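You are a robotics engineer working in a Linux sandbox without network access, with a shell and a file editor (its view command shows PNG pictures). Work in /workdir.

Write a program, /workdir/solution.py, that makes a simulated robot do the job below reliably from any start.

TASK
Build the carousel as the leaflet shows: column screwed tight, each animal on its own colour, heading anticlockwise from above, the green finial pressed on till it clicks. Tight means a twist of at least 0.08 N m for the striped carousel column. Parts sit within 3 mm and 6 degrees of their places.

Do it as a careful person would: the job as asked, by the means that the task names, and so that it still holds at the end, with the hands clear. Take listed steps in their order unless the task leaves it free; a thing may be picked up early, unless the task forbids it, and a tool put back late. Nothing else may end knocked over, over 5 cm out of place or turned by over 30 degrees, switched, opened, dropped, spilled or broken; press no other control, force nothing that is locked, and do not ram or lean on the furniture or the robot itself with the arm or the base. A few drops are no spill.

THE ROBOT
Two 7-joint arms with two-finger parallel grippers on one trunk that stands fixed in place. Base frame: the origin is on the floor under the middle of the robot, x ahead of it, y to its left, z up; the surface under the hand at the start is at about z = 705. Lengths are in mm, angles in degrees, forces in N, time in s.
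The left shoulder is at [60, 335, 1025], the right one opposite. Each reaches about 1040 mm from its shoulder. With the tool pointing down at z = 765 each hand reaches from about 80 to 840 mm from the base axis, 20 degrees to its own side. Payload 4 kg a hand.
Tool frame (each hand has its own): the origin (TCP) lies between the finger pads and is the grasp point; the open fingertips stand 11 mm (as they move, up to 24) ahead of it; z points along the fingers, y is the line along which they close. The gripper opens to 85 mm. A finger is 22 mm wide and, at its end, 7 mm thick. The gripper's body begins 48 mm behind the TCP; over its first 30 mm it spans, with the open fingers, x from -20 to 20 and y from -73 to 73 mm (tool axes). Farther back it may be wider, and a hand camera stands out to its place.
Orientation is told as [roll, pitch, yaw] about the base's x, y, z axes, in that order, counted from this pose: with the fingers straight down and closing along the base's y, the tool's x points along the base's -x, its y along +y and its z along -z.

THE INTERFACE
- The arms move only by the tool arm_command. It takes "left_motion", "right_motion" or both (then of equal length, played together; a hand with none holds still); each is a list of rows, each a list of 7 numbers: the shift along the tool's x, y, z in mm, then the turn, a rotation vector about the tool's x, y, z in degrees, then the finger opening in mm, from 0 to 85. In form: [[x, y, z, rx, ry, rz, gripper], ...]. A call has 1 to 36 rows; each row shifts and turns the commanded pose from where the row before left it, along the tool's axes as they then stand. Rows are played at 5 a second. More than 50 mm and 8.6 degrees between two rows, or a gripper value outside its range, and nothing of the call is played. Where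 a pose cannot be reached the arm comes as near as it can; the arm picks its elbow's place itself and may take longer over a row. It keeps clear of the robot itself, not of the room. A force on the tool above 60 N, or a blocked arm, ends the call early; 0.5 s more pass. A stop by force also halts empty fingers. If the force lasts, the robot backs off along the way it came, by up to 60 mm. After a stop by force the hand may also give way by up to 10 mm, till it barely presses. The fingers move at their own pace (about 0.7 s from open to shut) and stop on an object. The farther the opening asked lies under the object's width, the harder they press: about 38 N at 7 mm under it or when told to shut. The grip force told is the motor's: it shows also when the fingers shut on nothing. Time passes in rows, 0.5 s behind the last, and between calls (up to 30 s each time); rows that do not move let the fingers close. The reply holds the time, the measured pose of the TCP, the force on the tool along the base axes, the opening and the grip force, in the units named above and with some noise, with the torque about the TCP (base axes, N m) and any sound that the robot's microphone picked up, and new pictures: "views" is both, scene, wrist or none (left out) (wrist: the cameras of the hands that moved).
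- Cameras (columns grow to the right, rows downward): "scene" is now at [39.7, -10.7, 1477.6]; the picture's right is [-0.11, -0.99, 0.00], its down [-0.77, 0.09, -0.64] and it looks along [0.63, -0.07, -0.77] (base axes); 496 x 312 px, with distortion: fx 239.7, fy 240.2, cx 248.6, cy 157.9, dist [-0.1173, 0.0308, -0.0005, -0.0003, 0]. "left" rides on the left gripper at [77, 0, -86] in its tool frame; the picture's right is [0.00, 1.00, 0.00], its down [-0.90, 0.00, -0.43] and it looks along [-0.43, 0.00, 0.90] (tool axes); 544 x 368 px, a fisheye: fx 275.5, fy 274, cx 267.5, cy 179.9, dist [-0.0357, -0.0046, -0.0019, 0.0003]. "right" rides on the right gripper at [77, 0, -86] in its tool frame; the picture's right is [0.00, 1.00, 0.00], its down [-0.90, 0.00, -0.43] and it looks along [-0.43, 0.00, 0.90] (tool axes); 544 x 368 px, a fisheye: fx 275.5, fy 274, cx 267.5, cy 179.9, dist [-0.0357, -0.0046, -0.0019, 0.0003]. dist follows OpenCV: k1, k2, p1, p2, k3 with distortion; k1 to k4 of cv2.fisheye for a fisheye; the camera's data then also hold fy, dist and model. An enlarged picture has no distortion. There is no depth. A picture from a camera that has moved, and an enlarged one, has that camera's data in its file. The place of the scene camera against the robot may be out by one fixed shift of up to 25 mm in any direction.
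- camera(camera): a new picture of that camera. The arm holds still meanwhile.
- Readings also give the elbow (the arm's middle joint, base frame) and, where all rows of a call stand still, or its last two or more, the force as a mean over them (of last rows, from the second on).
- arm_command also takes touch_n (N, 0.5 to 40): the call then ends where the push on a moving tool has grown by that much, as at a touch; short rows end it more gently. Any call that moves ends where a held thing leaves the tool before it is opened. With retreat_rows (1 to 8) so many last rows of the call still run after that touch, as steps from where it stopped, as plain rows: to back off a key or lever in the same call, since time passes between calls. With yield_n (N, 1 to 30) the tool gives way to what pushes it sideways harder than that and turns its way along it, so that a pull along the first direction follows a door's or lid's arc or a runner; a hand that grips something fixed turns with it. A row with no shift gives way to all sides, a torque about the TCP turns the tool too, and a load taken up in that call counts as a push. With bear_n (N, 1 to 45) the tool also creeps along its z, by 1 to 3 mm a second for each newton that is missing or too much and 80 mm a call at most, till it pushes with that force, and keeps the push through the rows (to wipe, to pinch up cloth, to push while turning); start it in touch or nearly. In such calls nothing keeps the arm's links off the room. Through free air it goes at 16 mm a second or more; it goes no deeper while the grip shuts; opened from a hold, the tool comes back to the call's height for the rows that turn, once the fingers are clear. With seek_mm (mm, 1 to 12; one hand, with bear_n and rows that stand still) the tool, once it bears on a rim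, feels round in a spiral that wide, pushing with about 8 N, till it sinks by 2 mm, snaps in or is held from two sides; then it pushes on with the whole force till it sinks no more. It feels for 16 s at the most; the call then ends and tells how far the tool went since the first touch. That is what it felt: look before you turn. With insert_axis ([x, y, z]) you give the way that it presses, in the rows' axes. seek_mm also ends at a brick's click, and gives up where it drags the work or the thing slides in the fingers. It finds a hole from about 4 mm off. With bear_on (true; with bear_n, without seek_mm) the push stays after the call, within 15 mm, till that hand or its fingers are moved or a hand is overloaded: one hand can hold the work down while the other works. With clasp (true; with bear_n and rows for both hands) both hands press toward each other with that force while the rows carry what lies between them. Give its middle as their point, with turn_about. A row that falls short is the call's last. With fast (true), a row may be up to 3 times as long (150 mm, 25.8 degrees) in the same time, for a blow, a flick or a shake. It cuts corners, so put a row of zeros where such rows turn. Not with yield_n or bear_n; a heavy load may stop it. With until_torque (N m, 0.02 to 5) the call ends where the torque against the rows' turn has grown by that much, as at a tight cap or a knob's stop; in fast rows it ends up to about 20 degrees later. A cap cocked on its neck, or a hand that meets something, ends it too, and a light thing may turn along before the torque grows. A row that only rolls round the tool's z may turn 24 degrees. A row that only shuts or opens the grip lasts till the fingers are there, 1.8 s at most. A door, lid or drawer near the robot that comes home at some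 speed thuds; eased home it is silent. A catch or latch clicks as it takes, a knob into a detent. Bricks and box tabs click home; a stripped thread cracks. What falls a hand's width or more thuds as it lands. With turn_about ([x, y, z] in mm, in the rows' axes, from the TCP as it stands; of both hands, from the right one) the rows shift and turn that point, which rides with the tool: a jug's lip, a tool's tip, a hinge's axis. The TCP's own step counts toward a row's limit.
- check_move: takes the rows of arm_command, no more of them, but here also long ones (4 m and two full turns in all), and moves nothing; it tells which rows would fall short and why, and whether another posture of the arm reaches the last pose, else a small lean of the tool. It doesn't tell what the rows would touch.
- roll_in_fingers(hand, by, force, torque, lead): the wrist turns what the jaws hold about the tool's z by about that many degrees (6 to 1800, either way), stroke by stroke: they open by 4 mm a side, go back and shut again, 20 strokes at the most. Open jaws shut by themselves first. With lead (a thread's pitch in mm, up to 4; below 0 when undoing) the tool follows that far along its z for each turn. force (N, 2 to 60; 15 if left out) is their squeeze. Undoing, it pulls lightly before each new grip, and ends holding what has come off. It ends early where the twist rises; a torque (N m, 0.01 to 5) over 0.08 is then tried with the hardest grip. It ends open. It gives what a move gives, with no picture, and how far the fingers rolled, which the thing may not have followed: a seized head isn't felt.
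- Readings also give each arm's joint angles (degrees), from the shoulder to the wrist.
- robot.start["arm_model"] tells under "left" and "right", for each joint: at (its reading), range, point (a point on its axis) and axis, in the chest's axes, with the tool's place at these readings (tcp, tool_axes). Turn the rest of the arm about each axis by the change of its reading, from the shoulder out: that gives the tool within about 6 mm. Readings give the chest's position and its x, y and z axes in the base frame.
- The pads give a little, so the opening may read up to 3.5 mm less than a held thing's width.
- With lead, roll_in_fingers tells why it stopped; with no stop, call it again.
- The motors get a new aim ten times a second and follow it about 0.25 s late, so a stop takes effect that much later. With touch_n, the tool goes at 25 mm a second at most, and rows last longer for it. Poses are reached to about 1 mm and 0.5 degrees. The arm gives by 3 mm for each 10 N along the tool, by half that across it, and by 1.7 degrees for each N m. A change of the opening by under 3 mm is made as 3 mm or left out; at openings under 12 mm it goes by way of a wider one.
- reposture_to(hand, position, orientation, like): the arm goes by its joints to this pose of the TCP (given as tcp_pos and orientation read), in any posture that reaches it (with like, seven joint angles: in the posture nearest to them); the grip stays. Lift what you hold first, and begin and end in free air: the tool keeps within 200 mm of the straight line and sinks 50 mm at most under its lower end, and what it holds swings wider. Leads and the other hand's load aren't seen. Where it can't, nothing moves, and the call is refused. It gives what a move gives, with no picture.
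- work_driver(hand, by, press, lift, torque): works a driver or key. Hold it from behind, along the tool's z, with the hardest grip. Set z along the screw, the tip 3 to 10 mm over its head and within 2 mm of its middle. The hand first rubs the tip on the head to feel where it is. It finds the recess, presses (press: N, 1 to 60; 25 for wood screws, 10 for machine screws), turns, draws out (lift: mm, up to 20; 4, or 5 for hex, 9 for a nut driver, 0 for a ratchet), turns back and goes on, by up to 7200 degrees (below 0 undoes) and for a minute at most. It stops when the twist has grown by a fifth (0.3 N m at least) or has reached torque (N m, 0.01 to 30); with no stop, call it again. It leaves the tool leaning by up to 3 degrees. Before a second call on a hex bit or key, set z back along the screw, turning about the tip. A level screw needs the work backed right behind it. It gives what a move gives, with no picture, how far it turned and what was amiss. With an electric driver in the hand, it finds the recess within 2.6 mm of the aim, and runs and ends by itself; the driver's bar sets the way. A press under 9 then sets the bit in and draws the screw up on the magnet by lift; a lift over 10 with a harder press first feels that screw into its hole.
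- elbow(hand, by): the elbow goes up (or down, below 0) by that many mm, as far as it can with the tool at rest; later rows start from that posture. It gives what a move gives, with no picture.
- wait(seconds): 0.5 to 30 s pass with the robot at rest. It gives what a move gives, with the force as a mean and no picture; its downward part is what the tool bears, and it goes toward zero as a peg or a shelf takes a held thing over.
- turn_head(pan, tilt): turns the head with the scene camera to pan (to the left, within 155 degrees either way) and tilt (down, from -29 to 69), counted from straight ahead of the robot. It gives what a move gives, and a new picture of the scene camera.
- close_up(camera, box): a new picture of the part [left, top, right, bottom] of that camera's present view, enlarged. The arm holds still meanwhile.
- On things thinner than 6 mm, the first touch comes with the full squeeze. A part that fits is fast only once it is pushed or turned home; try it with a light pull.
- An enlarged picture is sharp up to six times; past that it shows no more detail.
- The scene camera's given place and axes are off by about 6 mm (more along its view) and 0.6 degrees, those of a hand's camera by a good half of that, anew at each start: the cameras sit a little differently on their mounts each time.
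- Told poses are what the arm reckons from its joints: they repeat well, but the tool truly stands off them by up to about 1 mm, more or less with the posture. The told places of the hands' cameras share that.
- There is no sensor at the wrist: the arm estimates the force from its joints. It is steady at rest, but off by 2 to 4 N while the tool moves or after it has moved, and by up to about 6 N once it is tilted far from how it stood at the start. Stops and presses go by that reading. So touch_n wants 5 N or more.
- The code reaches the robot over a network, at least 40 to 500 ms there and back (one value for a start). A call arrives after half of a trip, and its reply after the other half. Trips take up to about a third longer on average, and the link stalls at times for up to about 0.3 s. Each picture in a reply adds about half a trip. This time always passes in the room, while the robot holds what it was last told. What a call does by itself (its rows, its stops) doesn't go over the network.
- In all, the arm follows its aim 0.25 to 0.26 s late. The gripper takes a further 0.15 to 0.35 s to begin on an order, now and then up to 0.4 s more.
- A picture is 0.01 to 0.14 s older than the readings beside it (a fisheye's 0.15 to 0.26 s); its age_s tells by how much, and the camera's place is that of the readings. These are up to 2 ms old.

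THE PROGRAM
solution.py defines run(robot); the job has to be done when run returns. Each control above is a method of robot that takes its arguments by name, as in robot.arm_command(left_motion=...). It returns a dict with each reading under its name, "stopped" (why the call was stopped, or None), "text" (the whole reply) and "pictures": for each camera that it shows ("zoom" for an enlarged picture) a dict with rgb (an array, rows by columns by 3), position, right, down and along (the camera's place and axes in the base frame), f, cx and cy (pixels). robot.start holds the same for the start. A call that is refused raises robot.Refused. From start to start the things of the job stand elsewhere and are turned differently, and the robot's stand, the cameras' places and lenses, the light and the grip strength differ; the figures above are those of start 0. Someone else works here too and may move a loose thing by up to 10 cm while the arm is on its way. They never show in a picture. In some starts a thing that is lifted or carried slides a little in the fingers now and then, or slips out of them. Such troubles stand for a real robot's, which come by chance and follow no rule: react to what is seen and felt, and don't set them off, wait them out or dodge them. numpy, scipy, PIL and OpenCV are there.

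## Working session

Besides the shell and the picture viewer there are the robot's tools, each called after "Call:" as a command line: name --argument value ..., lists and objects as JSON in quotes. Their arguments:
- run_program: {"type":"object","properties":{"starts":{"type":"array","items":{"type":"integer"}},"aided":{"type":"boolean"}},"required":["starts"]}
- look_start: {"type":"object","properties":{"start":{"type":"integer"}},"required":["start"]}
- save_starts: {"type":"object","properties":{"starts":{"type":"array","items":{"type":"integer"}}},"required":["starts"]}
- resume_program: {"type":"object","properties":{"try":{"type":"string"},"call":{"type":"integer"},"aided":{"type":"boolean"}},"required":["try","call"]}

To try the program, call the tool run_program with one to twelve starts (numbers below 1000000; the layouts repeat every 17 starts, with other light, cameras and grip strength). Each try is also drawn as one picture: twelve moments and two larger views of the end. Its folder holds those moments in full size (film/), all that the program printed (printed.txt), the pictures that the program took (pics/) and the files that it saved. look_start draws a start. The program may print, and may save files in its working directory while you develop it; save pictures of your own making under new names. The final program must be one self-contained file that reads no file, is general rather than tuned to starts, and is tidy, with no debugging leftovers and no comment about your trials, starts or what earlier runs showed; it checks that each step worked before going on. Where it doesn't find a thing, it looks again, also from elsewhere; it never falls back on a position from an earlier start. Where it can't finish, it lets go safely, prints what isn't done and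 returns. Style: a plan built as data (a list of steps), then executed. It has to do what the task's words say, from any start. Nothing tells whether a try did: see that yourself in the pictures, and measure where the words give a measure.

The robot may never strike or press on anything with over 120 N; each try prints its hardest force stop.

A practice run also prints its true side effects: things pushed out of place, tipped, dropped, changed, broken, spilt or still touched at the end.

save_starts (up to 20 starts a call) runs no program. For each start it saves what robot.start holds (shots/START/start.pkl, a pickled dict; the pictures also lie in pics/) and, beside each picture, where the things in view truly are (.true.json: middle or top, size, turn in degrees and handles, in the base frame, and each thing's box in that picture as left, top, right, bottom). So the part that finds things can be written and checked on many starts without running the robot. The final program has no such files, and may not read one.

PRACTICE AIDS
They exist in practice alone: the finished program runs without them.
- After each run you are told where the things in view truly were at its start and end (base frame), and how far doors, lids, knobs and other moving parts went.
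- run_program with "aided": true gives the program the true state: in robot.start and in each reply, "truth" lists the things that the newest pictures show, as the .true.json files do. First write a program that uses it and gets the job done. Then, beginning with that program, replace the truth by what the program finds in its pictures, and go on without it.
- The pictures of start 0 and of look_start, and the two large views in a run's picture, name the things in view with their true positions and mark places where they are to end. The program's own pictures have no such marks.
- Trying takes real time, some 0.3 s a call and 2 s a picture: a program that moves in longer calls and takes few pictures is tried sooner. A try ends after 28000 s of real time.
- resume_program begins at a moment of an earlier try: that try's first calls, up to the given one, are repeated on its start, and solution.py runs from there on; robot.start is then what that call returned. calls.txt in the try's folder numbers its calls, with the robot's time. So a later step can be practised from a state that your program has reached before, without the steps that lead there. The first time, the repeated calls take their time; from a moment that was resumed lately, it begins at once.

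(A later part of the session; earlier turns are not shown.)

```bash
cd /workdir/dev; python3 lg.py 019
```

```text
##### 019_start11
= 1 right tray surveyed call 30 t 49 cpu 14
 FIT canopy spotted [24] (703.2,-283.2,710.0) y-39.5 t(0.1,0.1) 0.92 350  T d(-5.8,-1.2,-1.0) y95 t0
= 4 platform on ring call 85 t 164 cpu 39
 FIT platform seated [61] (698.6,-20.0,737.9) y-59.8 t(0.0,0.0) 0.64 299  T d(1.6,-1.1,0.9) y-105 t0
= 5 column on stud call 102 t 196 cpu 44
 FIT column hover [64] (673.2,162.2,710.8) y0.2 t(0.1,0.2) 0.66 161  T d(0.4,0.1,0.3) y-93 t0
 FIT column held [66] (672.0,-1.0,858.0) y-14.4 t(-0.0,0.1) 0.39 93  T d(0.2,0.1,-1.5) y-108 t0
 FIT column held [67] (697.8,-19.5,798.0) y-15.3 t(-0.3,-0.3) 0.41 98  T d(0.5,-0.2,-1.5) y-109 t1
 FIT column seated [69] (697.0,-19.1,768.2) y-60.2 t(-0.1,0.2) 0.27 66  T d(0.2,-0.0,-1.3) y-108 t0
 FIT column seated [71] (697.8,-19.6,768.6) y-60.2 t(0.2,0.1) 0.6 170  T d(0.9,-0.8,-0.9) y-108 t0
= 6 column screwed tight call 122 t 230 cpu 48
 FIT column seated [78] (698.0,-18.4,765.2) y-60.7 t(-0.1,-0.0) 0.64 181  T d(-0.1,-0.4,-0.3) y-109 t0
= 11 dog on its colour call 309 t 521 cpu 67
 MOVE dog left cost 122 width 58 y-175 l37 y-151 l37 turn -90 cpu 67
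 MOVE dog left cost 83 width 58 y-175 l37 y-150 l37 turn 0 cpu 70
= 12 duck on its colour call 340 t 588 cpu 74
 MOVE duck right cost 98 width 58 y162 l26 y91 l25 turn -30 cpu 74
 MOVE duck right cost 65 width 58 y162 l26 y91 l25 turn 0 cpu 77
= 13 fish on its colour call 370 t 651 cpu 80
 MOVE fish left cost 149 width 56 y165 l37 y91 l37 turn 90 cpu 82
 MOVE fish left cost 111 width 56 y165 l37 y89 l37 turn 0 cpu 85
= 14 rabbit on its colour call 400 t 718 cpu 89
 MOVE rabbit right cost 93 width 20 y-137 l0 y-180 l0 STAGE cpu 99
 MOVE rabbit right cost 115 width 58 y-85 l34 y-177 l34 turn 0 cpu 118
= 24 finial on spindle call 497 t 925 cpu 137
 LOWERED finial height 4.6 [0.32 0.9 ]
= 25 finial pressed home call 521 t 963 cpu 141
 #531 t985 l 1 (695.1,-16.6,917.0) y150 l12 F(-1,1,9) M-0.02 o0.0 q70,0 heard: snap
= 26 hands clear call 534 t 986 cpu 142
!! The carousel is built.
  last: 26
##### 019_start14
= 10 pink pole in its hole call 270 t 387 cpu 42
 FIT pink pole seated [88] (473.8,-150.7,740.0) y-58.7 t(-1.1,2.2) 0.91 223  T d(2.7,1.2,-0.0) y-60 t0
= 11 dog on its colour call 287 t 412 cpu 46
 MOVE dog right cost 139 width 58 y-171 l25 y-59 l25 turn 0 cpu 48
= 12 duck on its colour call 305 t 449 cpu 54
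 MOVE duck right cost 119 width 58 y15 l27 y-118 l25 turn 30 cpu 56
 MOVE duck right cost 86 width 58 y15 l27 y-120 l25 turn 0 cpu 59
  in hand change (-0.8,0.9,-0.5) (1.6,2.5,1.8)
= 13 fish on its colour call 339 t 529 cpu 64
 MOVE fish right cost 108 width 56 y169 l25 y149 l25 turn 0 cpu 65
= 14 rabbit on its colour call 357 t 561 cpu 70
 MOVE rabbit right cost 68 width 20 y-82 l0 y-150 l0 STAGE cpu 82
 MOVE rabbit left cost 62 width 20 y-150 l0 y150 l0 STAGE cpu 103
 MOVE rabbit left cost 129 width 58 y-55 l34 y63 l34 turn 0 cpu 105
 #377 t644 l 3 (559.9,166.2,782.5) y-55 l34 F(0,0,-1) M-0.21 o46.8 q64,-70 stopped in row 3 (left hand): the held thing left the tool; the commanded pose is now the measu
!! Trouble with the rabbit on its colour: it slipped out of the fingers
 MOVE rabbit right cost 172 width 58 y-55 l37 y98 l55 turn 30 cpu 107
 MOVE rabbit right cost 139 width 58 y-55 l37 y97 l55 turn 0 cpu 111
= 15 dog still heading right call 412 t 712 cpu 115
 FIT dog seated [136] (569.9,-126.4,751.0) y87.8 t(-0.8,0.2) 0.91 128  T d(-1.0,-2.3,-0.0) y88 t0
= 17 fish still heading right call 419 t 718 cpu 117
 FIT fish seated [142] (466.8,-120.7,747.2) y-79.3 t(-0.6,0.4) 0.28 30  T d(0.9,1.5,-3.9) y-92 t0
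= 20 yellow pole set upright call 429 t 728 cpu 120
 FIT yellow pole seated [150] (520.3,-70.7,740.0) y-1.7 t(-0.1,0.1) 0.67 121  T d(0.4,-0.6,-0.0) y-1 t0
= 24 finial on spindle call 469 t 787 cpu 130
 LOWERED finial height 5.0 [0.26 0.59]
 LOWERED finial height 5.0 [1.4 0.2]
= 25 finial pressed home call 500 t 828 cpu 135
 #512 t849 l 1 (519.4,-123.2,917.2) y135 l0 F(-2,-1,12) M0.17 o0.0 q80,5 heard: snap
= 26 hands clear call 515 t 850 cpu 136
!! The carousel is built.
  last: 26
##### 019_start4
= 3 ring on axle call 45 t 94 cpu 16
!! Trouble with the ring on the axle: no grasp takes the ring to its place
!! Trouble with the ring on the axle: no grasp takes the ring to its place
!! Trouble with the ring on the axle: no grasp takes the ring to its place
!! Trouble with the ring on the axle: no grasp takes the ring to its place
!! Trouble with the ring on the axle: no grasp takes the ring to its place
!! Trouble with the ring on the axle: no grasp takes the ring to its place
!! Trouble with the ring on the axle: no grasp takes the ring to its place
!! Trouble with the ring on the axle: no grasp takes the ring to its place
!! Not done: the ring on the axle; the platform on the ring; the column on the stud; the column screwed tight; the red pole
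  last: 3
##### 019_start8
= 5 column on stud call 86 t 160 cpu 24
 LOWERED column height 5.4 [ 0.56 -0.48]
 LOWERED column height 4.6 [ 1.04 -1.43]
 FIT column held [57] (595.1,34.5,863.1) y-15.0 t(0.5,0.1) 0.74 178  T d(-2.7,1.0,-2.4) y-109 t2
= 8 yellow pole in its hole call 251 t 390 cpu 37
 FIT yellow pole held [79] (657.7,53.9,772.6) y14.1 t(0.3,0.2) 0.64 79  T d(-0.2,0.6,-1.4) y-75 t0
 LOWERED yellow pole height -3.1 [0.1  0.47]
= 11 dog on its colour call 303 t 471 cpu 48
 MOVE dog left cost 116 width 58 y-176 l37 y-120 l37 turn -60 cpu 50
 MOVE dog left cost 80 width 58 y-176 l30 y-117 l30 turn 0 cpu 53
 FIT dog held [104] (586.0,-20.8,860.1) y-28.1 t(0.4,0.6) 0.58 83  T d(-0.0,-0.4,-1.9) y-28 t0
  in hand change (-0.1,0.3,-2.3) (0.3,0.9,-0.6)
= 12 duck on its colour call 333 t 533 cpu 57
 MOVE duck right cost 109 width 58 y131 l25 y123 l25 turn -30 cpu 58
 MOVE duck right cost 77 width 58 y131 l25 y124 l25 turn 0 cpu 61
= 13 fish on its colour call 363 t 592 cpu 65
 MOVE fish left cost 136 width 56 y164 l30 y64 l30 turn 30 cpu 67
 MOVE fish left cost 103 width 56 y164 l30 y59 l30 turn 0 cpu 71
= 14 rabbit on its colour call 395 t 668 cpu 74
 MOVE rabbit right cost 136 width 58 y76 l37 y157 l55 turn 0 cpu 74
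 FIT platform seated [131] (610.6,27.7,736.9) y-122.0 t(0.0,-0.0) 0.91 243  T d(-1.4,2.7,-0.1) y-167 t0
 FIT pink pole seated [132] (565.9,55.8,740.0) y-122.0 t(-0.5,-0.5) 1.0 242  T d(-1.5,2.2,0.0) y-129 t1
= 15 dog still heading right call 414 t 708 cpu 78
 FIT dog seated [138] (582.8,-16.5,751.4) y-33.2 t(-0.0,-0.1) 0.75 101  T d(-1.5,3.0,0.4) y-33 t0
= 20 yellow pole set upright call 442 t 760 cpu 85
 FIT yellow pole seated [153] (656.1,-2.8,740.0) y-123.4 t(-2.0,2.3) 0.51 91  T d(2.1,1.9,-0.0) y-138 t0
= 24 finial on spindle call 471 t 809 cpu 92
 #485 t839 l 5 (612.0,25.7,897.7) y147 l1 F(-3,1,-5) M0.12 o22.8 q77,19 touch_n=7 heard: snap stopped in row 4 (left hand): the force on the tool changed by as much as wa
= 26 hands clear call 496 t 852 cpu 95
!! The carousel is built.
  last: 26
```

```bash
cd /workdir/runs; grep -E "FIT (ring|foot|tray)" 019_start4/log.txt | cut -c1-130; sed -n '/STEP 14/,/STEP 15/p' 019_start14/log.txt | grep -vE "platform seated|in hand" | cut -c1-150 | sed -n '12,40p'; grep -E "FIT (platform|canopy) seated" 019_start8/log.txt | awk '{print $4,$5,$(NF-2)}' | awk 'NR%3==1' | tr '\n' ';'
```

```text
 FIT tray  [1] (736.4,147.5,704.6) y-5.3 t(0.0,0.0) 0.62 117  T d(0.4,3.5,-0.4) y-95 t0
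 FIT tray  [9] (736.5,145.3,704.7) y-5.4 t(0.0,0.0) 0.61 115  T d(0.5,1.2,-0.3) y-95 t0
 FIT foot spotted [11] (731.0,-152.9,704.7) y-2.3 t(0.4,0.0) 0.78 167  T d(0.0,0.9,-0.3) y-91 t0
 FIT ring spotted [12] (805.2,38.7,711.0) y1.5 t(-0.3,-0.1) 0.91 192  T d(-0.9,1.7,0.0) y-95 t0
 FIT tray  [18] (742.3,-441.4,704.7) y1.8 t(0.1,0.0) 0.52 98  T d(2.3,-1.4,-6.3) y-88 t0
 FIT tray  [26] (739.5,-438.8,704.6) y1.6 t(0.0,0.1) 0.59 110  T d(-0.4,1.2,-6.4) y-88 t0
 FIT rabbit held [119] (559.3,154.4,742.8) y-150.3 t(0.3,-0.1) 0.98 122  T d(1.2,-0.8,1.1) y-150 t0
   #367 t607 r 5 (544.9,145.2,746.9) y-150 l0 F(0,2,-0) M0.12 o20.0 q70,-26 touch_n=7 stopped in row 5 (right hand): the force on the tool changed by 
   #368 t609 r 1 (543.9,145.3,746.8) y-150 l0 F(0,2,-1) M0.1 o30.0 q69,-27
   #369 t610 r 2 (544.1,145.0,788.8) y-150 l0 F(0,-1,-4) M-0.12 o30.0 q73,-26
 MOVE rabbit left cost 62 width 20 y-150 l0 y150 l0 STAGE cpu 103
   #370 t626 r 26 (369.3,-519.8,980.5) y160 l0 F(1,-0,-1) M0.03 o30.0 q63,6
   #371 t630 l 17 (575.9,142.5,838.5) y150 l0 F(-2,2,-1) M0.15 o40.5 q58,25
 FIT rabbit measured [120] (559.8,155.5,711.3) y-149.6 t(0.1,0.0) 0.94 185  T d(-0.2,0.5,0.6) y-150 t0
 MOVE rabbit left cost 129 width 58 y-55 l34 y63 l34 turn 0 cpu 105
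   #373 t638 l 26 (572.3,175.2,792.8) y-55 l34 F(-0,-0,-2) M0.18 o71.2 q66,-73
 FIT rabbit hover [121] (561.0,155.1,711.3) y-150.0 t(0.1,0.0) 0.98 208  T d(1.0,0.0,0.7) y-150 t0
   #375 t641 l 7 (560.3,166.4,747.1) y-55 l34 F(-0,1,-0) M0.26 o71.2 q62,-67 touch_n=9
   #376 t643 l 1 (560.5,166.6,747.4) y-55 l34 F(0,0,-1) M0.08 o58.5 q63,-67
   #377 t644 l 3 (559.9,166.2,782.5) y-55 l34 F(0,0,-1) M-0.21 o46.8 q64,-70 stopped in row 3 (left hand): the held thing left the tool; the commanded
Trouble with the rabbit on its colour: it slipped out of the fingers
   #378 t651 l 28 (572.1,287.2,1023.8) y180 l22 F(-2,2,-0) M0.04 o84.8 q46,4
 SPOTS rabbit 122 (554,150) 0.56
 FIT rabbit spotted [123] (552.1,150.3,721.0) y-162.1 t(85.7,27.4) 0.94 165  T d(-0.2,0.0,0.0) y-162 t90
 MOVE rabbit right cost 172 width 58 y-55 l37 y98 l55 turn 30 cpu 107
   #381 t657 l 13 (369.8,519.7,980.6) y-160 l0 F(-0,0,-2) M-0.01 o84.8 q63,24
   #382 t660 r 15 (531.2,-154.6,954.4) y-165 l0 F(2,0,-3) M-0.02 o30.0 q69,-21
 FIT pink pole seated [125] (491.5,-169.5,740.0) y-31.3 t(-1.9,-2.8) 0.94 229  T d(0.1,-0.9,-0.1) y-32 t3
   #385 t665 r 13 (486.6,-167.6,879.2) y-120 l0 F(1,1,-2) M0.18 o20.0 q56,13
   #386 t666 r 3 (486.9,-165.7,854.6) y-120 l0 F(-1,2,-2) M0.14 o20.0 q53,12 touch_n=7
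   #387 t668 r 1 (487.0,-165.8,854.8) y-120 l0 F(-0,1,-1) M0.14 o8.0 q52,12
   #388 t670 r 8 (517.8,-177.0,854.5) y-120 l0 F(0,1,-1) M0.07 o8.0 q56,15
   #389 t671 r 1 (517.9,-176.3,854.0) y-120 l0 F(1,-0,-2) M0.17 o20.5 q56,15
   #390 t672 r 2 (517.8,-176.8,884.4) y-120 l0 F(2,1,-2) M-0.16 o20.5 q60,17
   #391 t675 r 8 (457.8,-222.2,901.6) y-120 l15 F(1,1,-1) M0.08 o20.5 q38,29
[46] (609.8,27.8,737.7) d(-0.3,0.8,0.7);[53] (609.6,28.2,737.1) d(-0.4,0.2,0.1);[61] (610.2,27.6,737.0) d(0.2,0.6,-0.0);[64] (611.2,26.6,736.6) d(0.2,-0.4,-0.4);[70] (611.4,26.9,737.5) d(-0.6,0.9,0.5);[80] (611.4,26.6,737.0) d(-0.6,0.6,0.0);[91] (612.3,27.0,737.5) d(0.3,2.0,0.5);[98] (612.0,27.6,737.2) d(0.0,1.6,0.2);[107] (611.5,26.7,737.2) d(-0.5,0.7,0.2);[116] (611.2,26.1,737.0) d(-0.8,0.1,-0.0);[123] (611.7,26.2,737.2) d(-0.3,1.2,0.2);[135] (611.9,26.8,737.2) d(-0.1,0.8,0.2);[141] (611.0,27.3,736.7) d(-1.0,1.3,-0.3);[147] (612.3,26.9,737.4) d(0.3,0.9,0.4);[152] (612.1,26.2,737.1) d(0.1,0.2,0.1);[161] (612.4,27.4,737.2) d(0.4,1.4,0.2);[168] (611.6,26.8,828.3) d(-0.4,0.8,0.3);[174] (605.0,31.5,828.3) d(-0.0,0.5,0.3);
```

```bash
cd /workdir/runs; python3 - <<'EOF'
import cv2,glob,numpy as np,re
fs=[glob.glob(f'019_start11/f{n:03d}_*')[0] for n in (64,67,69)]
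ims=[cv2.resize(cv2.imread(f)[100:444,100:444],(430,430)) for f in fs]
cv2.imwrite('/workdir/dev/m.png',np.hstack(ims))
EOF
```

```text
(no output)
```

View /workdir/dev/m.png

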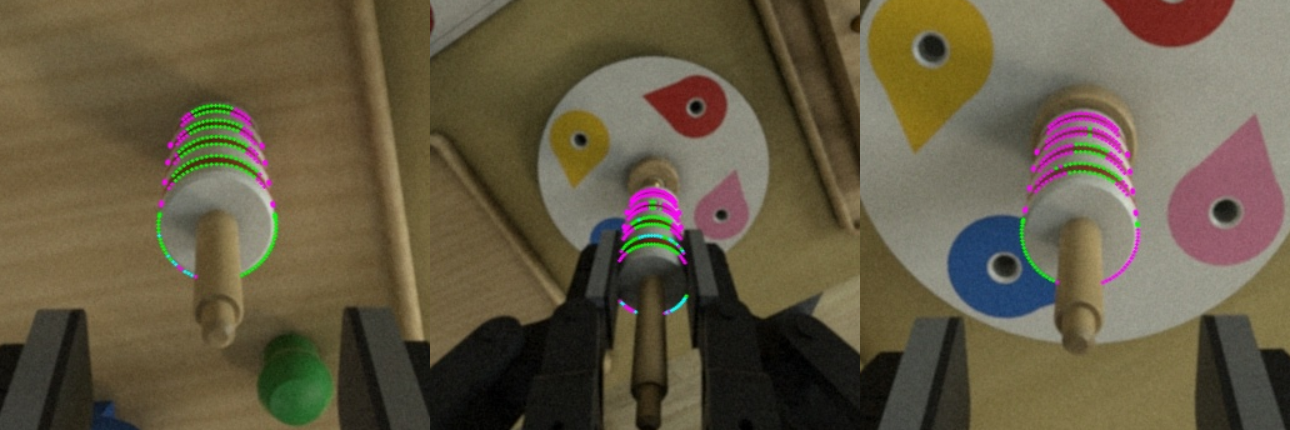

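```bash
cd /workdir/dev; wc -l *.py | tail -40; cat g_job.py
```

```text
    29 e4.py
    67 e5.py
    50 e6.py
   143 e_arm.py
     2 ed.py
   239 f_world.py
   555 g_job.py
    26 geo.py
    30 lg.py
     7 mkx.py
    19 mont.py
    14 plan_lying.py
    33 plan_test.py
     8 prof0.py
    27 resume.py
    42 t1.py
    52 t10.py
    24 t11.py
    10 t12.py
    14 t13.py
     8 t14.py
    15 t15.py
     9 t2.py
    22 t3.py
    19 t4.py
    21 t5.py
    16 t6.py
    21 t7.py
    15 t8.py
    23 t9.py
    14 truth.py
     9 vt.py
    47 x0.py
    64 x1.py
    18 x2.py
    49 x3.py
     2 x3s.py
    60 x4.py
    27 x5.py
  2963 total
# -------------------------------------------------------------------------------------------- looking

def good(found):
    return found.share > 0.6 and found.count >= 35


def best_of(fits):
    return max(fits, key=lambda found: found.share * found.count, default=Fit(None, 0, 0))


def fit_held(shape, shot, pose, tool):
    """Fits a part in the fingers; it counts as slid down, or as swung, only if that suits much better."""
    closing, up, pivot = tool[:3, 1], clear_way(tool), apply(tool, 15 * Z)
    pads = frame(pivot, np.stack([np.cross(closing, up), closing, up], 1))
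    found = fit(shape, [shot], pose, [0.3, 0.6, 1, 0.7, 0.2, 1], about=pads)
    for turns, spread, margin in (([0], [0.3, 0.6, 2, 0.7, 0.2, 1], 1.12), (range(-42, 43, 3), [3, 0.6, 3, 2, 3, 4], 1.3)):
        poses = [turned(pose, by * closing, pivot) for by in turns]
        guesses = search(shape, shot, poses, np.outer(np.arange(-20, 8, 1.5), up), blur=2)[:3]
        slid = best_of(fit(shape, [shot], guess, spread, about=pads) for _, guess in guesses)
        found = slid if slid.count > margin * found.count and slid.share > found.share else found
    return found


class Surveyor:
    """Moves the hands about, and keeps the world up to date from their cameras."""

    STATIONS = [(580, 290, 180), (620, 420, 150), (620, 150, 210), (680, 290, 240), (560, 290, 110)]  # x, |y|, yaw

    def __init__(self, robot):
        self.arms = [Arm(robot, side) for side in ('left', 'right')]
        self.world = World(self.arms)

    def travel(self, arm, goal):
        for _ in range(2):
            if max(apart(arm.pose, goal)) < 1.5 and abs(arm.opening - arm.gap) < 3:
                return
            route = self.world.route(arm, goal)
            if not arm.follow(route + route[-1:] * 2):
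                raise Trouble(f'the {arm.side} hand was stopped on its way')
            if max(apart(arm.pose, goal)) < 4:
                return
        raise Trouble(f'the {arm.side} hand did not get there')

    def park(self, arm):
        if apart(arm.pose, arm.rest)[0] > 30:
            self.travel(arm, arm.rest)

    def go(self, arm, goal):
        """Brings a hand to a pose, with the other one out of its way."""
        for other in self.arms:
            if other is not arm:
                self.park(other)
        self.travel(arm, goal)

    def overlook(self, arm, station):
        x, y, yaw = station
        arm.gap = 85
        self.go(arm, arm.aimed([x, arm.sign * y, TABLE_Z], attitude(arm.sign * yaw, 22), 430))

    def picture(self, arm, name, pose, margin=10):
        """A picture enlarged on a part, which knows what may hide the part."""
        shape = PARTS[name].shape
        shot = arm.shot(apply(pose, shape.centre), shape.radius + margin)
        shot.blockers += self.world.blockers(name)
        if arm.holds not in (None, name):
            shot.blockers.append((PARTS[arm.holds].shape, arm.pose @ arm.held))
        return shot

    def refine(self, name, shots, guess):
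        """Fits a loose part; it is taken to rest flat unless a tilt suits the pictures much better."""
        shape = PARTS[name].shape
        flat = fit(shape, shots, self.world.rested(name, guess), [4, 4, 0.4, 0.3, 0.3, 6], 4)
        free = fit(shape, shots, guess, [4, 4, 4, 8, 8, 8], 4)
        return max(flat, free._replace(count=free.count / 1.3), key=lambda found: found.count)

    def guesses(self, name, shot, point, reach, step):
        """The ways in which a part may rest near a point, with their scores; the best come first."""
        base = [*point[:2], self.world.ground(point, name)]
        return search(PARTS[name].shape, shot, [shifted(rest, base) for rest in PARTS[name].rests], grid(reach, step))

    def recognise(self, name, shots, pose, reach):
        """The best fit near a pose, which may have the part the wrong way round."""
        guesses = self.guesses(name, shots[-1], apply(pose, PARTS[name].shape.centre), reach, 2.5)[:3]
        return best_of(self.refine(name, shots, guess) for _, guess in [(0, pose)] + guesses)

    def spot(self, arm, name, shot):
        """Looks for a part in a picture of the table, and makes sure of it in one enlarged on it."""
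        world, shape, y = self.world, PARTS[name].shape, shot.camera[1, 3]
        shot.blockers = shot.blockers[:1] + world.blockers(name)
        (front, back), ranked = world.depth(), []
        for paint, height, size in PARTS[name].blotches:
            for point in shot.spots(paint, (front, y - 400, TABLE_Z + 6 + height), (back, y + 400), size, 6):
                ranked += self.guesses(name, shot, point, 0.4 * shape.radius + 6, 3)[:1]
        DEBUG.spots(name, shot, ranked)
        ranked = [guess for guess in ranked if guess[0] > 0.07 and not world.taken(name, guess[1])]
        for _, pose in sorted(ranked, key=lambda guess: -guess[0])[:2]:
            found = self.recognise(name, [self.picture(arm, name, pose, 15)], pose, 8)
            DEBUG.fit(name, [DEBUG.last], found, 'spotted')
            if good(found) and not world.taken(name, found.pose):
                world.loose[name] = found.pose
                return True
        return False

    def scan(self, arm, names, thorough=False):
        """Looks for parts from where the hand is: in its tray, then all over; returns those not found."""
        areas = [(self.world.trays[arm.side][:3, 3], 160), (None, None)]
        if thorough:
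            xs = np.array(self.world.depth()) + [100, -120]
            areas = [(np.array([x, arm.pose[1, 3] + y, TABLE_Z]), 150) for y in (0, -250, 250) for x in xs]
        for area in areas:
            if names:
                shot = arm.shot(*area)
                names = [name for name in names if not self.spot(arm, name, shot)]
        return names

    def find(self, names, arms):
        """Looks over the table, from one station after another, till all the parts are found."""
        for station, arm in product(self.STATIONS, arms):
            self.overlook(arm, station)
            names = self.scan(arm, names, thorough=station not in self.STATIONS[:2])
            if not names:
                return
        raise Trouble('not found: ' + ', '.join(names))

    def find_tray(self, arm):
        poses = [upright([640, arm.sign * 290, TABLE_Z], yaw) for yaw in range(-24, 25, 4)]
        for station in self.STATIONS:
            self.overlook(arm, station)
            shot = arm.shot()
            guesses = search(RIM, shot, poses, grid(170, 5), blur=5)[:3]
            found = best_of(fit(RIM, [shot], pose, [9, 9, 0.3, 0.1, 0.1, 4], 9) for _, pose in guesses)
            DEBUG.fit('tray', [shot], found)
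            if found.share > 0.38:
                self.world.trays[arm.side] = upright([*found.pose[:2, 3], TABLE_Z], heading(found.pose))
                return
        raise Trouble(f'the {arm.side} tray is not found')

    def calibrate(self, arm, name):
        """Finds how the camera sits on the hand, from views of one part from all round."""
        shape, pose = PARTS[name].shape, self.world.rested(name, self.world.loose[name])
        centre, shots = apply(pose, shape.centre), []
        for yaw, *view in ((250, 280), (180, 300, 10, 28), (180, 300, 10, -28), (100, 280), (25, 280), (25, 420)):
            tools = [arm.aimed(centre, attitude(arm.sign * yaw, pitch), *view) for pitch in (10, 0, 25, -10, -25, 35)]
            tools = [tool for tool in tools if arm.strain(tool) < np.inf and self.world.gaps(tool, 85, []).min() > 10]
            if tools:
                self.go(arm, tools[0])
                shots.append(self.picture(arm, name, pose, 22))
        correction = arm.correction.copy()
        for _ in range(2):
            pose = fit(shape, shots, pose, [10, 10, 0.3, 0.2, 0.2, 5], 10, mount=correction).pose
        fits = [fit(shape, [shot], pose, [0.1] * 6, 1) for shot in shots]
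        DEBUG.calibrated(arm, name, shots, pose, correction, fits)
        if len(fits) < 4 or not all(map(good, fits)):
            raise Trouble(f'the views of the {name} do not agree')
        arm.correction, self.world.loose[name] = correction, pose

    def measure(self, arm, name, near):
        """Takes a close look at a loose part, and a second one from elsewhere if it does not rest flat."""
        world, shots = self.world, []
        for _ in range(2):
            pose = world.loose[name]
            self.go(arm, world.viewpoint(arm, name, pose, near, shots))
            shots.append(self.picture(arm, name, pose, 25))
            found = self.recognise(name, shots, pose, 20)
            DEBUG.fit(name, shots, found, 'measured')
            if not good(found) or world.taken(name, found.pose):
                del world.loose[name]
                raise Trouble(f'the {name} is not where it was')
            world.loose[name] = found.pose
            if max(apart(found.pose, world.rested(name, found.pose))) < 1.5:
                return

    def seated(self, arm, name, reach=3, rise=0.2):
        """Fits a part near its seat on the carousel; a pole may lean in its hole."""
        part, seat = PARTS[name], self.world.seat(name)
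        shot = self.picture(arm, name, seat, reach + 8)
        if name in POLES:
            turns, shifts, spread = [0 * Z, *3 * radial(np.arange(0, 360, 45))], grid(0, 1), [0.5, 0.5, 0.3, 2, 2, 1]
        else:
            turns, shifts, spread = np.outer(part.yaws, Z), grid(reach, 3), [3, 3, rise, rise / 3, rise / 3, 6]
        guesses = search(part.shape, shot, [seat @ frame(axes=rot(turn)) for turn in turns], shifts, blur=2)[:2]
        found = best_of(fit(part.shape, [shot], pose, spread, about=pose) for _, pose in guesses)
        DEBUG.fit(name, [shot], found, 'seated')
        return found

    def sight(self, arm, near=None, name=None, spoilt=()):
        """Measures where the carousel stands and how it is turned: from here, or with a good view of a part."""
        world = self.world
        mark = next(mark for mark in ('canopy', 'platform', 'foot') if mark in world.built)
        for _ in range(4):
            if near is not None:
                self.go(arm, world.viewpoint(arm, name or mark, world.seat(name or mark), near, spoilt))
            found = self.seated(arm, mark, 9)
            if good(found):
                return world.set_hub(mark, found.pose)
            found, near = self.seated(arm, mark, 120), arm.pose
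            if found.share > 0.4:
                world.set_hub(mark, found.pose)
            spoilt = [arm.view()]
        raise Trouble(f'the {mark} is not where it was')

    def lean(self, arm, name, near):
        """How far the top of a pole stands off its place."""
        self.sight(arm, near, name)
        for _ in range(3):
            found = self.seated(arm, name)
            if good(found):
                return (apply(found.pose, 100 * Z) - apply(self.world.seat(name), 100 * Z)) * [1, 1, 0]
            self.go(arm, self.world.viewpoint(arm, name, self.world.seat(name), arm.pose, [arm.view()]))
        raise Trouble(f'the {name} does not show')

    def gauge(self, arm):
        """Measures how the held part sits in the fingers."""
        name, pose = arm.holds, arm.pose @ arm.held
        shot = self.picture(arm, name, pose, 20)
        if name in POLES:  # too dark between the pads to be trusted
            shot.blockers.append((Hand(0), arm.pose))
        found = fit_held(PARTS[name].shape, shot, pose, arm.pose)
        DEBUG.held(arm, shot, found)
        if good(found):
            arm.held = inv(arm.pose) @ found.pose


# -------------------------------------------------------------------------------------------- building

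DITHERS = [0 * Z, *1.2 * radial(np.array([0, 180, 90, 270])), 0 * Z, *2.3 * radial(np.arange(30, 360, 60))]


class Builder(Surveyor):
    """The steps of the job."""

    def set_up(self, side):
        """Finds the tray on one side, and calibrates that hand's camera on the big part in it."""
        world, arm = self.world, self.arms[side == 'right']
        name = {'left': 'platform', 'right': 'canopy'}[side]
        world.loose.pop(name, None)
        self.find_tray(arm)
        self.find([name], [arm])
        self.calibrate(arm, name)
        self.find_tray(arm)
        if side == 'right':
            world.loose.update({pole: world.rack() @ upright((50 * k - 75) * X) for k, pole in enumerate(POLES)})
        self.scan(arm, [name for name in world.missing() if name not in POLES])

    def begin(self, name):
        """Finds what is still missing; the part named is the carousel's first."""
        world = self.world
        if world.missing():
            self.find(world.missing(), self.arms[::-1])
        world.set_hub(name, world.loose.pop(name))
        world.built.append(name)

    def take(self, name, move):
        """Lifts a part that has just been measured."""
        world, arm, shape = self.world, move.arm, PARTS[name].shape
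        pose = world.loose[name]
        tool = pose @ move.grasp
        rise = world.headroom(tool, move.width + 13, apply(pose, shape.skin)) * clear_way(tool)
        arm.gap = min(move.width + 13, 85)
        self.go(arm, shifted(tool, rise))
        shot = self.picture(arm, name, pose)
        found = fit(shape, [shot], pose, [1, 1, 0.2, 0.05, 0.05, 2])
        DEBUG.fit(name, [shot], found, 'hover')
        if not good(found):
            raise Trouble(f'the {name} is not as it was')
        world.loose[name], tool = found.pose, found.pose @ move.grasp
        world.failed.append((name, pose @ move.grasp))
        if not arm.follow(arm.path(shifted(tool, rise)) + arm.path(tool, shifted(tool, rise), 10) + [tool], touch_n=9):
            raise Trouble(f'the fingers met something beside the {name}')
        arm.grip(0)
        if not -5 < arm.opening - move.width < 3:
            arm.grip(move.width + 13)
            raise Trouble(f'the fingers did not shut on the {name} as they should')
        world.failed.pop()
        for each in self.arms:
            each.heard = ''
        arm.source = world.loose.pop(name)
        arm.holds, arm.held, arm.width = name, inv(arm.pose) @ arm.source, move.width
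        arm.held[1, 3] = inv(move.grasp)[1, 3]  # the pads centre what they shut on
        arm.shift(35 * Z, step=12)

    def lower(self, arm, place, way, force=7):
        """Takes the held part through offsets from a place till it touches; how high it then is."""
        poses = [arm.pose]
        for offset in way:
            poses += arm.path(shifted(place @ inv(arm.held), offset), poses[-1], 10)
        arm.follow(poses[1:], touch_n=force)
        return (arm.pose @ arm.held - place)[2, 3]

    def release(self, arm):
        name, shape = arm.holds, PARTS[arm.holds].shape
        if arm.force[2] > 3:
            arm.shift(0.3 * (arm.force[2] - 2) * Z)
        pose, arm.holds = arm.pose @ arm.held, None
        arm.grip(arm.width + 10)
        arm.shift(self.world.headroom(arm.pose, arm.gap, apply(pose, shape.skin)) * clear_way(arm.pose))
        return name, pose

    def set_down(self, arm, place):
        """Puts the held part down at a place off the carousel."""
        self.go(arm, shifted(place, 30 * Z) @ inv(arm.held))
        self.gauge(arm)
        self.lower(arm, place, [25 * Z, -8 * Z])
        name, pose = self.release(arm)
        self.world.loose[name] = pose

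    def insert(self, arm):
        """Puts the held part on its seat and lets go of it."""
        world, name, part = self.world, arm.holds, PARTS[arm.holds]

        def delivery():
            target = world.delivery(arm, world.seats(name))
            if target is None:
                raise Trouble(f'the {name} can not be brought to its place in this grip')
            return shifted(target.pose, part.proud * Z)
        free = part.entry - part.proud
        for dither in DITHERS:
            near = shifted(delivery() @ inv(arm.held), (free + HOVER) * Z)
            if name in ANIMALS:
                dither = dither + self.lean(arm, POLES[list(ANIMALS).index(name)], near)
            else:
                self.sight(arm, near)
            self.gauge(arm)
            self.go(arm, shifted(delivery() @ inv(arm.held), dither + (free + HOVER) * Z))
            self.gauge(arm)
            place = delivery()
            if max(apart(arm.pose, shifted(place @ inv(arm.held), dither + (free + HOVER) * Z))) > 5:
                self.go(arm, shifted(place @ inv(arm.held), dither + (free + HOVER) * Z))
            way = [dither + (free + 4) * Z, dither + (free - 6) * Z, min(free - 14, 40) * Z, -8 * Z]
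            height = self.lower(arm, place, way)
            if 2.5 < height < free - 8:
                height = self.lower(arm, place, [-4 * Z], 14)
            DEBUG.lowered(arm, place, height)
            if height < part.home:
                self.release(arm)
                return place
            arm.shift((free + HOVER - height) * Z)
        raise Trouble(f'the {name} does not go on')

    def check(self, arm, name):
        """Makes sure by a picture that a part sits in its place; if it does not, it counts as loose again."""
        world, part, spoilt = self.world, PARTS[name], []
        for attempt in range(4):
            self.sight(arm, arm.pose if attempt else None, name, spoilt[1:])
            found = self.seated(arm, name, rise=3)
            spoilt.append(arm.view())
            if good(found):
                miss = inv(world.seat(name)) @ found.pose
                turn = abs(wrap(heading(miss), part.period)) if part.period else 0
                if norm(miss[:2, 3]) < 2.5 and -2.5 < miss[2, 3] < part.proud + 3 and max(turn, tilt(miss)) < 4.5:
                    return
        world.built.remove(name)
        if good(found):
            world.loose[name] = found.pose
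        raise Trouble(f'the {name} does not sit right')

    def choose(self, name):
        """The move that takes a part to its seat, or else to a place from which there is such a move."""
        world = self.world

        def onward(pose):
            return world.transfer(name, pose, world.seats(name, turning=name in ANIMALS))
        move = onward(world.loose[name]) or world.transfer(name, world.loose[name], world.clearings(name),
                                                           lambda target: onward(target.pose))
        if move is None:
            raise Trouble(f'no grasp takes the {name} to its place')
        DEBUG.chose(name, move)
        return move

    def put(self, name):
        world, measured_by = self.world, None
        for _ in range(8):
            if name in world.built:
                return self.check(min(self.arms, key=lambda arm: arm.pose[2, 3]), name)
            if world.missing():
                self.find(world.missing(), sorted(self.arms, key=lambda arm: -apart(arm.pose, arm.rest)[0]))
            move = self.choose(name)
            turn = 0 if move.target.hub is None else wrap(heading(move.target.hub) - heading(world.hub))
            if turn:
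                self.steer(POLES, turn)
            elif move.arm is not measured_by:
                self.measure(move.arm, name, world.loose[name] @ move.grasp)
                measured_by = move.arm
            elif move.target.hub is None:
                self.take(name, move)
                self.set_down(move.arm, move.target.pose)
                measured_by = None
            else:
                self.take(name, move)
                place = self.insert(move.arm)
                world.built.append(name)
                if name == 'platform':
                    world.set_hub(name, place)
                return self.check(move.arm, name)
        raise Trouble(f'no way is found to fetch the {name}')

    def steer(self, poles, turn):
        """Pinches the top of one of the poles, sets it upright and leads it round, which turns the platform."""
        world = self.world

        def plan(name, closing=None):
            hubs = [world.hub @ upright(0 * Z, by) for by in np.linspace(0, turn, 1 + int(np.ceil(abs(turn) / 6)))]
            return world.touch_plan([apply(world.seat(name, hub), 90 * Z) for hub in hubs], hubs, 8, name, closing)
        name = min(poles, key=lambda pole: plan(pole).cost + 30 * (list(ANIMALS)[POLES.index(pole)] in world.built))
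        touch = plan(name)
        if touch.arm is None:
            raise Trouble('no hand can lead a pole')
        lean = self.lean(touch.arm, name, shifted(touch.tools[0], 30 * Z))
        _, arm, tools = plan(name, unit(lean) if norm(lean) > 2 else None)
        arm.gap = 20
        self.go(arm, shifted(tools[0], lean + 25 * Z))
        if not arm.move(shifted(tools[0], lean), 10, touch_n=7):
            raise Trouble(f'the fingers met the top of the {name}')
        arm.grip(0)
        arm.follow(tools + tools[-1:] * 2)
        arm.grip(20)
        arm.shift(30 * Z)
        world.hub = world.hub @ upright(0 * Z, turn)
        self.sight(arm, arm.pose)

    def straighten(self, name):
        """Sets a pole upright, so that it meets its hole in the canopy."""
        for _ in range(3):
            arm = min(self.arms, key=lambda arm: norm(self.world.hub[:3, 3] - arm.shoulder))
            if norm(self.lean(arm, name, arm.pose)) < 1.8:
                return
            self.steer([name], 0)

    def screw(self, name):
        """Turns the column down till the twist rises, bearing on it so that the foot stays."""
        world, twists = self.world, []

        def tool(arm, height):
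            point = apply(world.seat(name), height * Z)
            return frame(point, attitude(bearing(point - arm.shoulder) + 330))

        def stroke():
            self.sight(arm)
            twists.append(arm.torque[2])
            arm.move(tool(arm, 70), 10, touch_n=9)
            twists.append(arm.torque[2])
            arm.grip(0)
            arm.play(np.zeros((4, 6)), bear_n=18)
            twists.append(arm.torque[2])
            for step in range(1, 22):
                ease = 0.07 * arm.force[:2] @ arm.pose[:2, :2]  # a sideways push would shove the foot along
                arm.play([[*ease, 0, 0, 0, 7], [0, 0, 0, 0, 0, 7]], bear_n=18)
                twists.append(arm.torque[2])
                rise = np.array(twists[-2:]) - np.median(twists[:-2])
                if rise.min() > 0.25 or rise[-1] > 0.45:
                    return True
            return False
        arm = min(self.arms, key=lambda arm: arm.strain(turned(tool(arm, 77), -150 * Z, world.hub[:3, 3])))
        self.sight(arm, tool(arm, 140))
        arm.gap = 40
        self.go(arm, tool(arm, 79))
        for _ in range(7):
            tight = stroke()
            DEBUG.say(' twists', *np.round(twists[-24:], 2))
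            arm.shift(0.25 * max(arm.force[2], 0) * Z)
            arm.grip(40)
            arm.shift((tool(arm, 79) - arm.pose)[2, 3] * Z)
            if tight:
                break
            arm.play([[0, 0, 0, 0, 0, -21]] * 14)
        else:
            raise Trouble('the column does not get tight')
        self.sight(arm, arm.pose, name)
        found = self.seated(arm, name, rise=3)
        if good(found) and (found.pose - world.seat(name))[2, 3] > 2.5:
            raise Trouble('the column is not down yet')

    def press(self, name):
        """Pushes the finial down with the shut fingertips till it clicks."""
        world = self.world

        def plan():
            touch = world.touch_plan([apply(world.seat(name), PARTS[name].shape.section[:, 1].max() * Z)], [world.hub], 0, name)
            if touch.arm is None:
                raise Trouble(f'no hand can press the {name}')
            return touch.arm, touch.tools[0]
        arm, tool = plan()
        self.sight(arm, shifted(tool, 30 * Z))
        arm, tool = plan()
        arm.gap = 0
        self.go(arm, shifted(tool, 20 * Z))
        arm.move(shifted(tool, -3 * Z), 5, touch_n=6)
        while not self.clicked() and arm.force[2] < 49 and arm.pose[2, 3] > tool[2, 3] - 4:
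            arm.shift(-1.5 * Z)
        arm.shift(45 * Z)
        if not self.clicked():
            raise Trouble(f'the {name} did not click')
        self.check(arm, name)

    def clicked(self):
        return any('snap' in arm.heard for arm in self.arms)

    def clear(self, _=None):
        for arm in sorted(self.arms, key=lambda arm: arm.pose[2, 3]):
            self.park(arm)

    def recover(self):
        """Frees the hands: a held part goes to a clear place in a tray, or back to where it came from."""
        world = self.world
        for arm in self.arms:
            if arm.holds:
                back = Target(arm.source, 0, None)
                places = [back] * (arm.source[2, 3] < TABLE_Z + 20) + world.clearings(arm.holds)
                self.set_down(arm, (places and world.delivery(arm, places) or back).pose)


# ----------------------------------------------------------------------------------------------- plan

PLAN = [
    (Builder.set_up, 'left', 'the left tray surveyed'),
    (Builder.set_up, 'right', 'the right tray surveyed'),
    (Builder.begin, 'foot', 'all parts found'),
    (Builder.put, 'ring', 'the ring on the axle'),
    (Builder.put, 'platform', 'the platform on the ring'),
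    (Builder.put, 'column', 'the column on the stud'),
    (Builder.screw, 'column', 'the column screwed tight'),
    *[(Builder.put, pole, f'the {pole} in its hole') for pole in POLES],
    *[(Builder.put, name, f'the {name} on its colour') for name in ANIMALS],
    *[(Builder.put, name, f'the {name} still heading right') for name in ANIMALS],
    *[(Builder.straighten, pole, f'the {pole} set upright') for pole in POLES],
    (Builder.put, 'canopy', 'the canopy on the poles'),
    (Builder.put, 'finial', 'the finial on the spindle'),
    (Builder.press, 'finial', 'the finial pressed home'),
    (Builder.clear, None, 'the hands clear'),
]
ATTEMPTS = 8


def attempt(builder, robot, skill, subject, title):
    """Carries out one step, starting over after trouble; false if it can not be done."""
    for _ in range(ATTEMPTS):
        try:
            builder.recover()
            skill(builder, subject)
            return True
        except (Trouble, robot.Refused) as trouble:
            print(f'Trouble with {title}: {trouble}')
    return False


def run(robot):
    builder = Builder(robot)
    DEBUG.begin(builder, robot)
    for index, step in enumerate(PLAN):
        if DEBUG.step(index, step[2]): return
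        if not attempt(builder, robot, *step):
            print('Not done: ' + '; '.join(title for _, _, title in PLAN[index:-1]))
            attempt(builder, robot, *PLAN[-1])
            return
    print('The carousel is built.')
```

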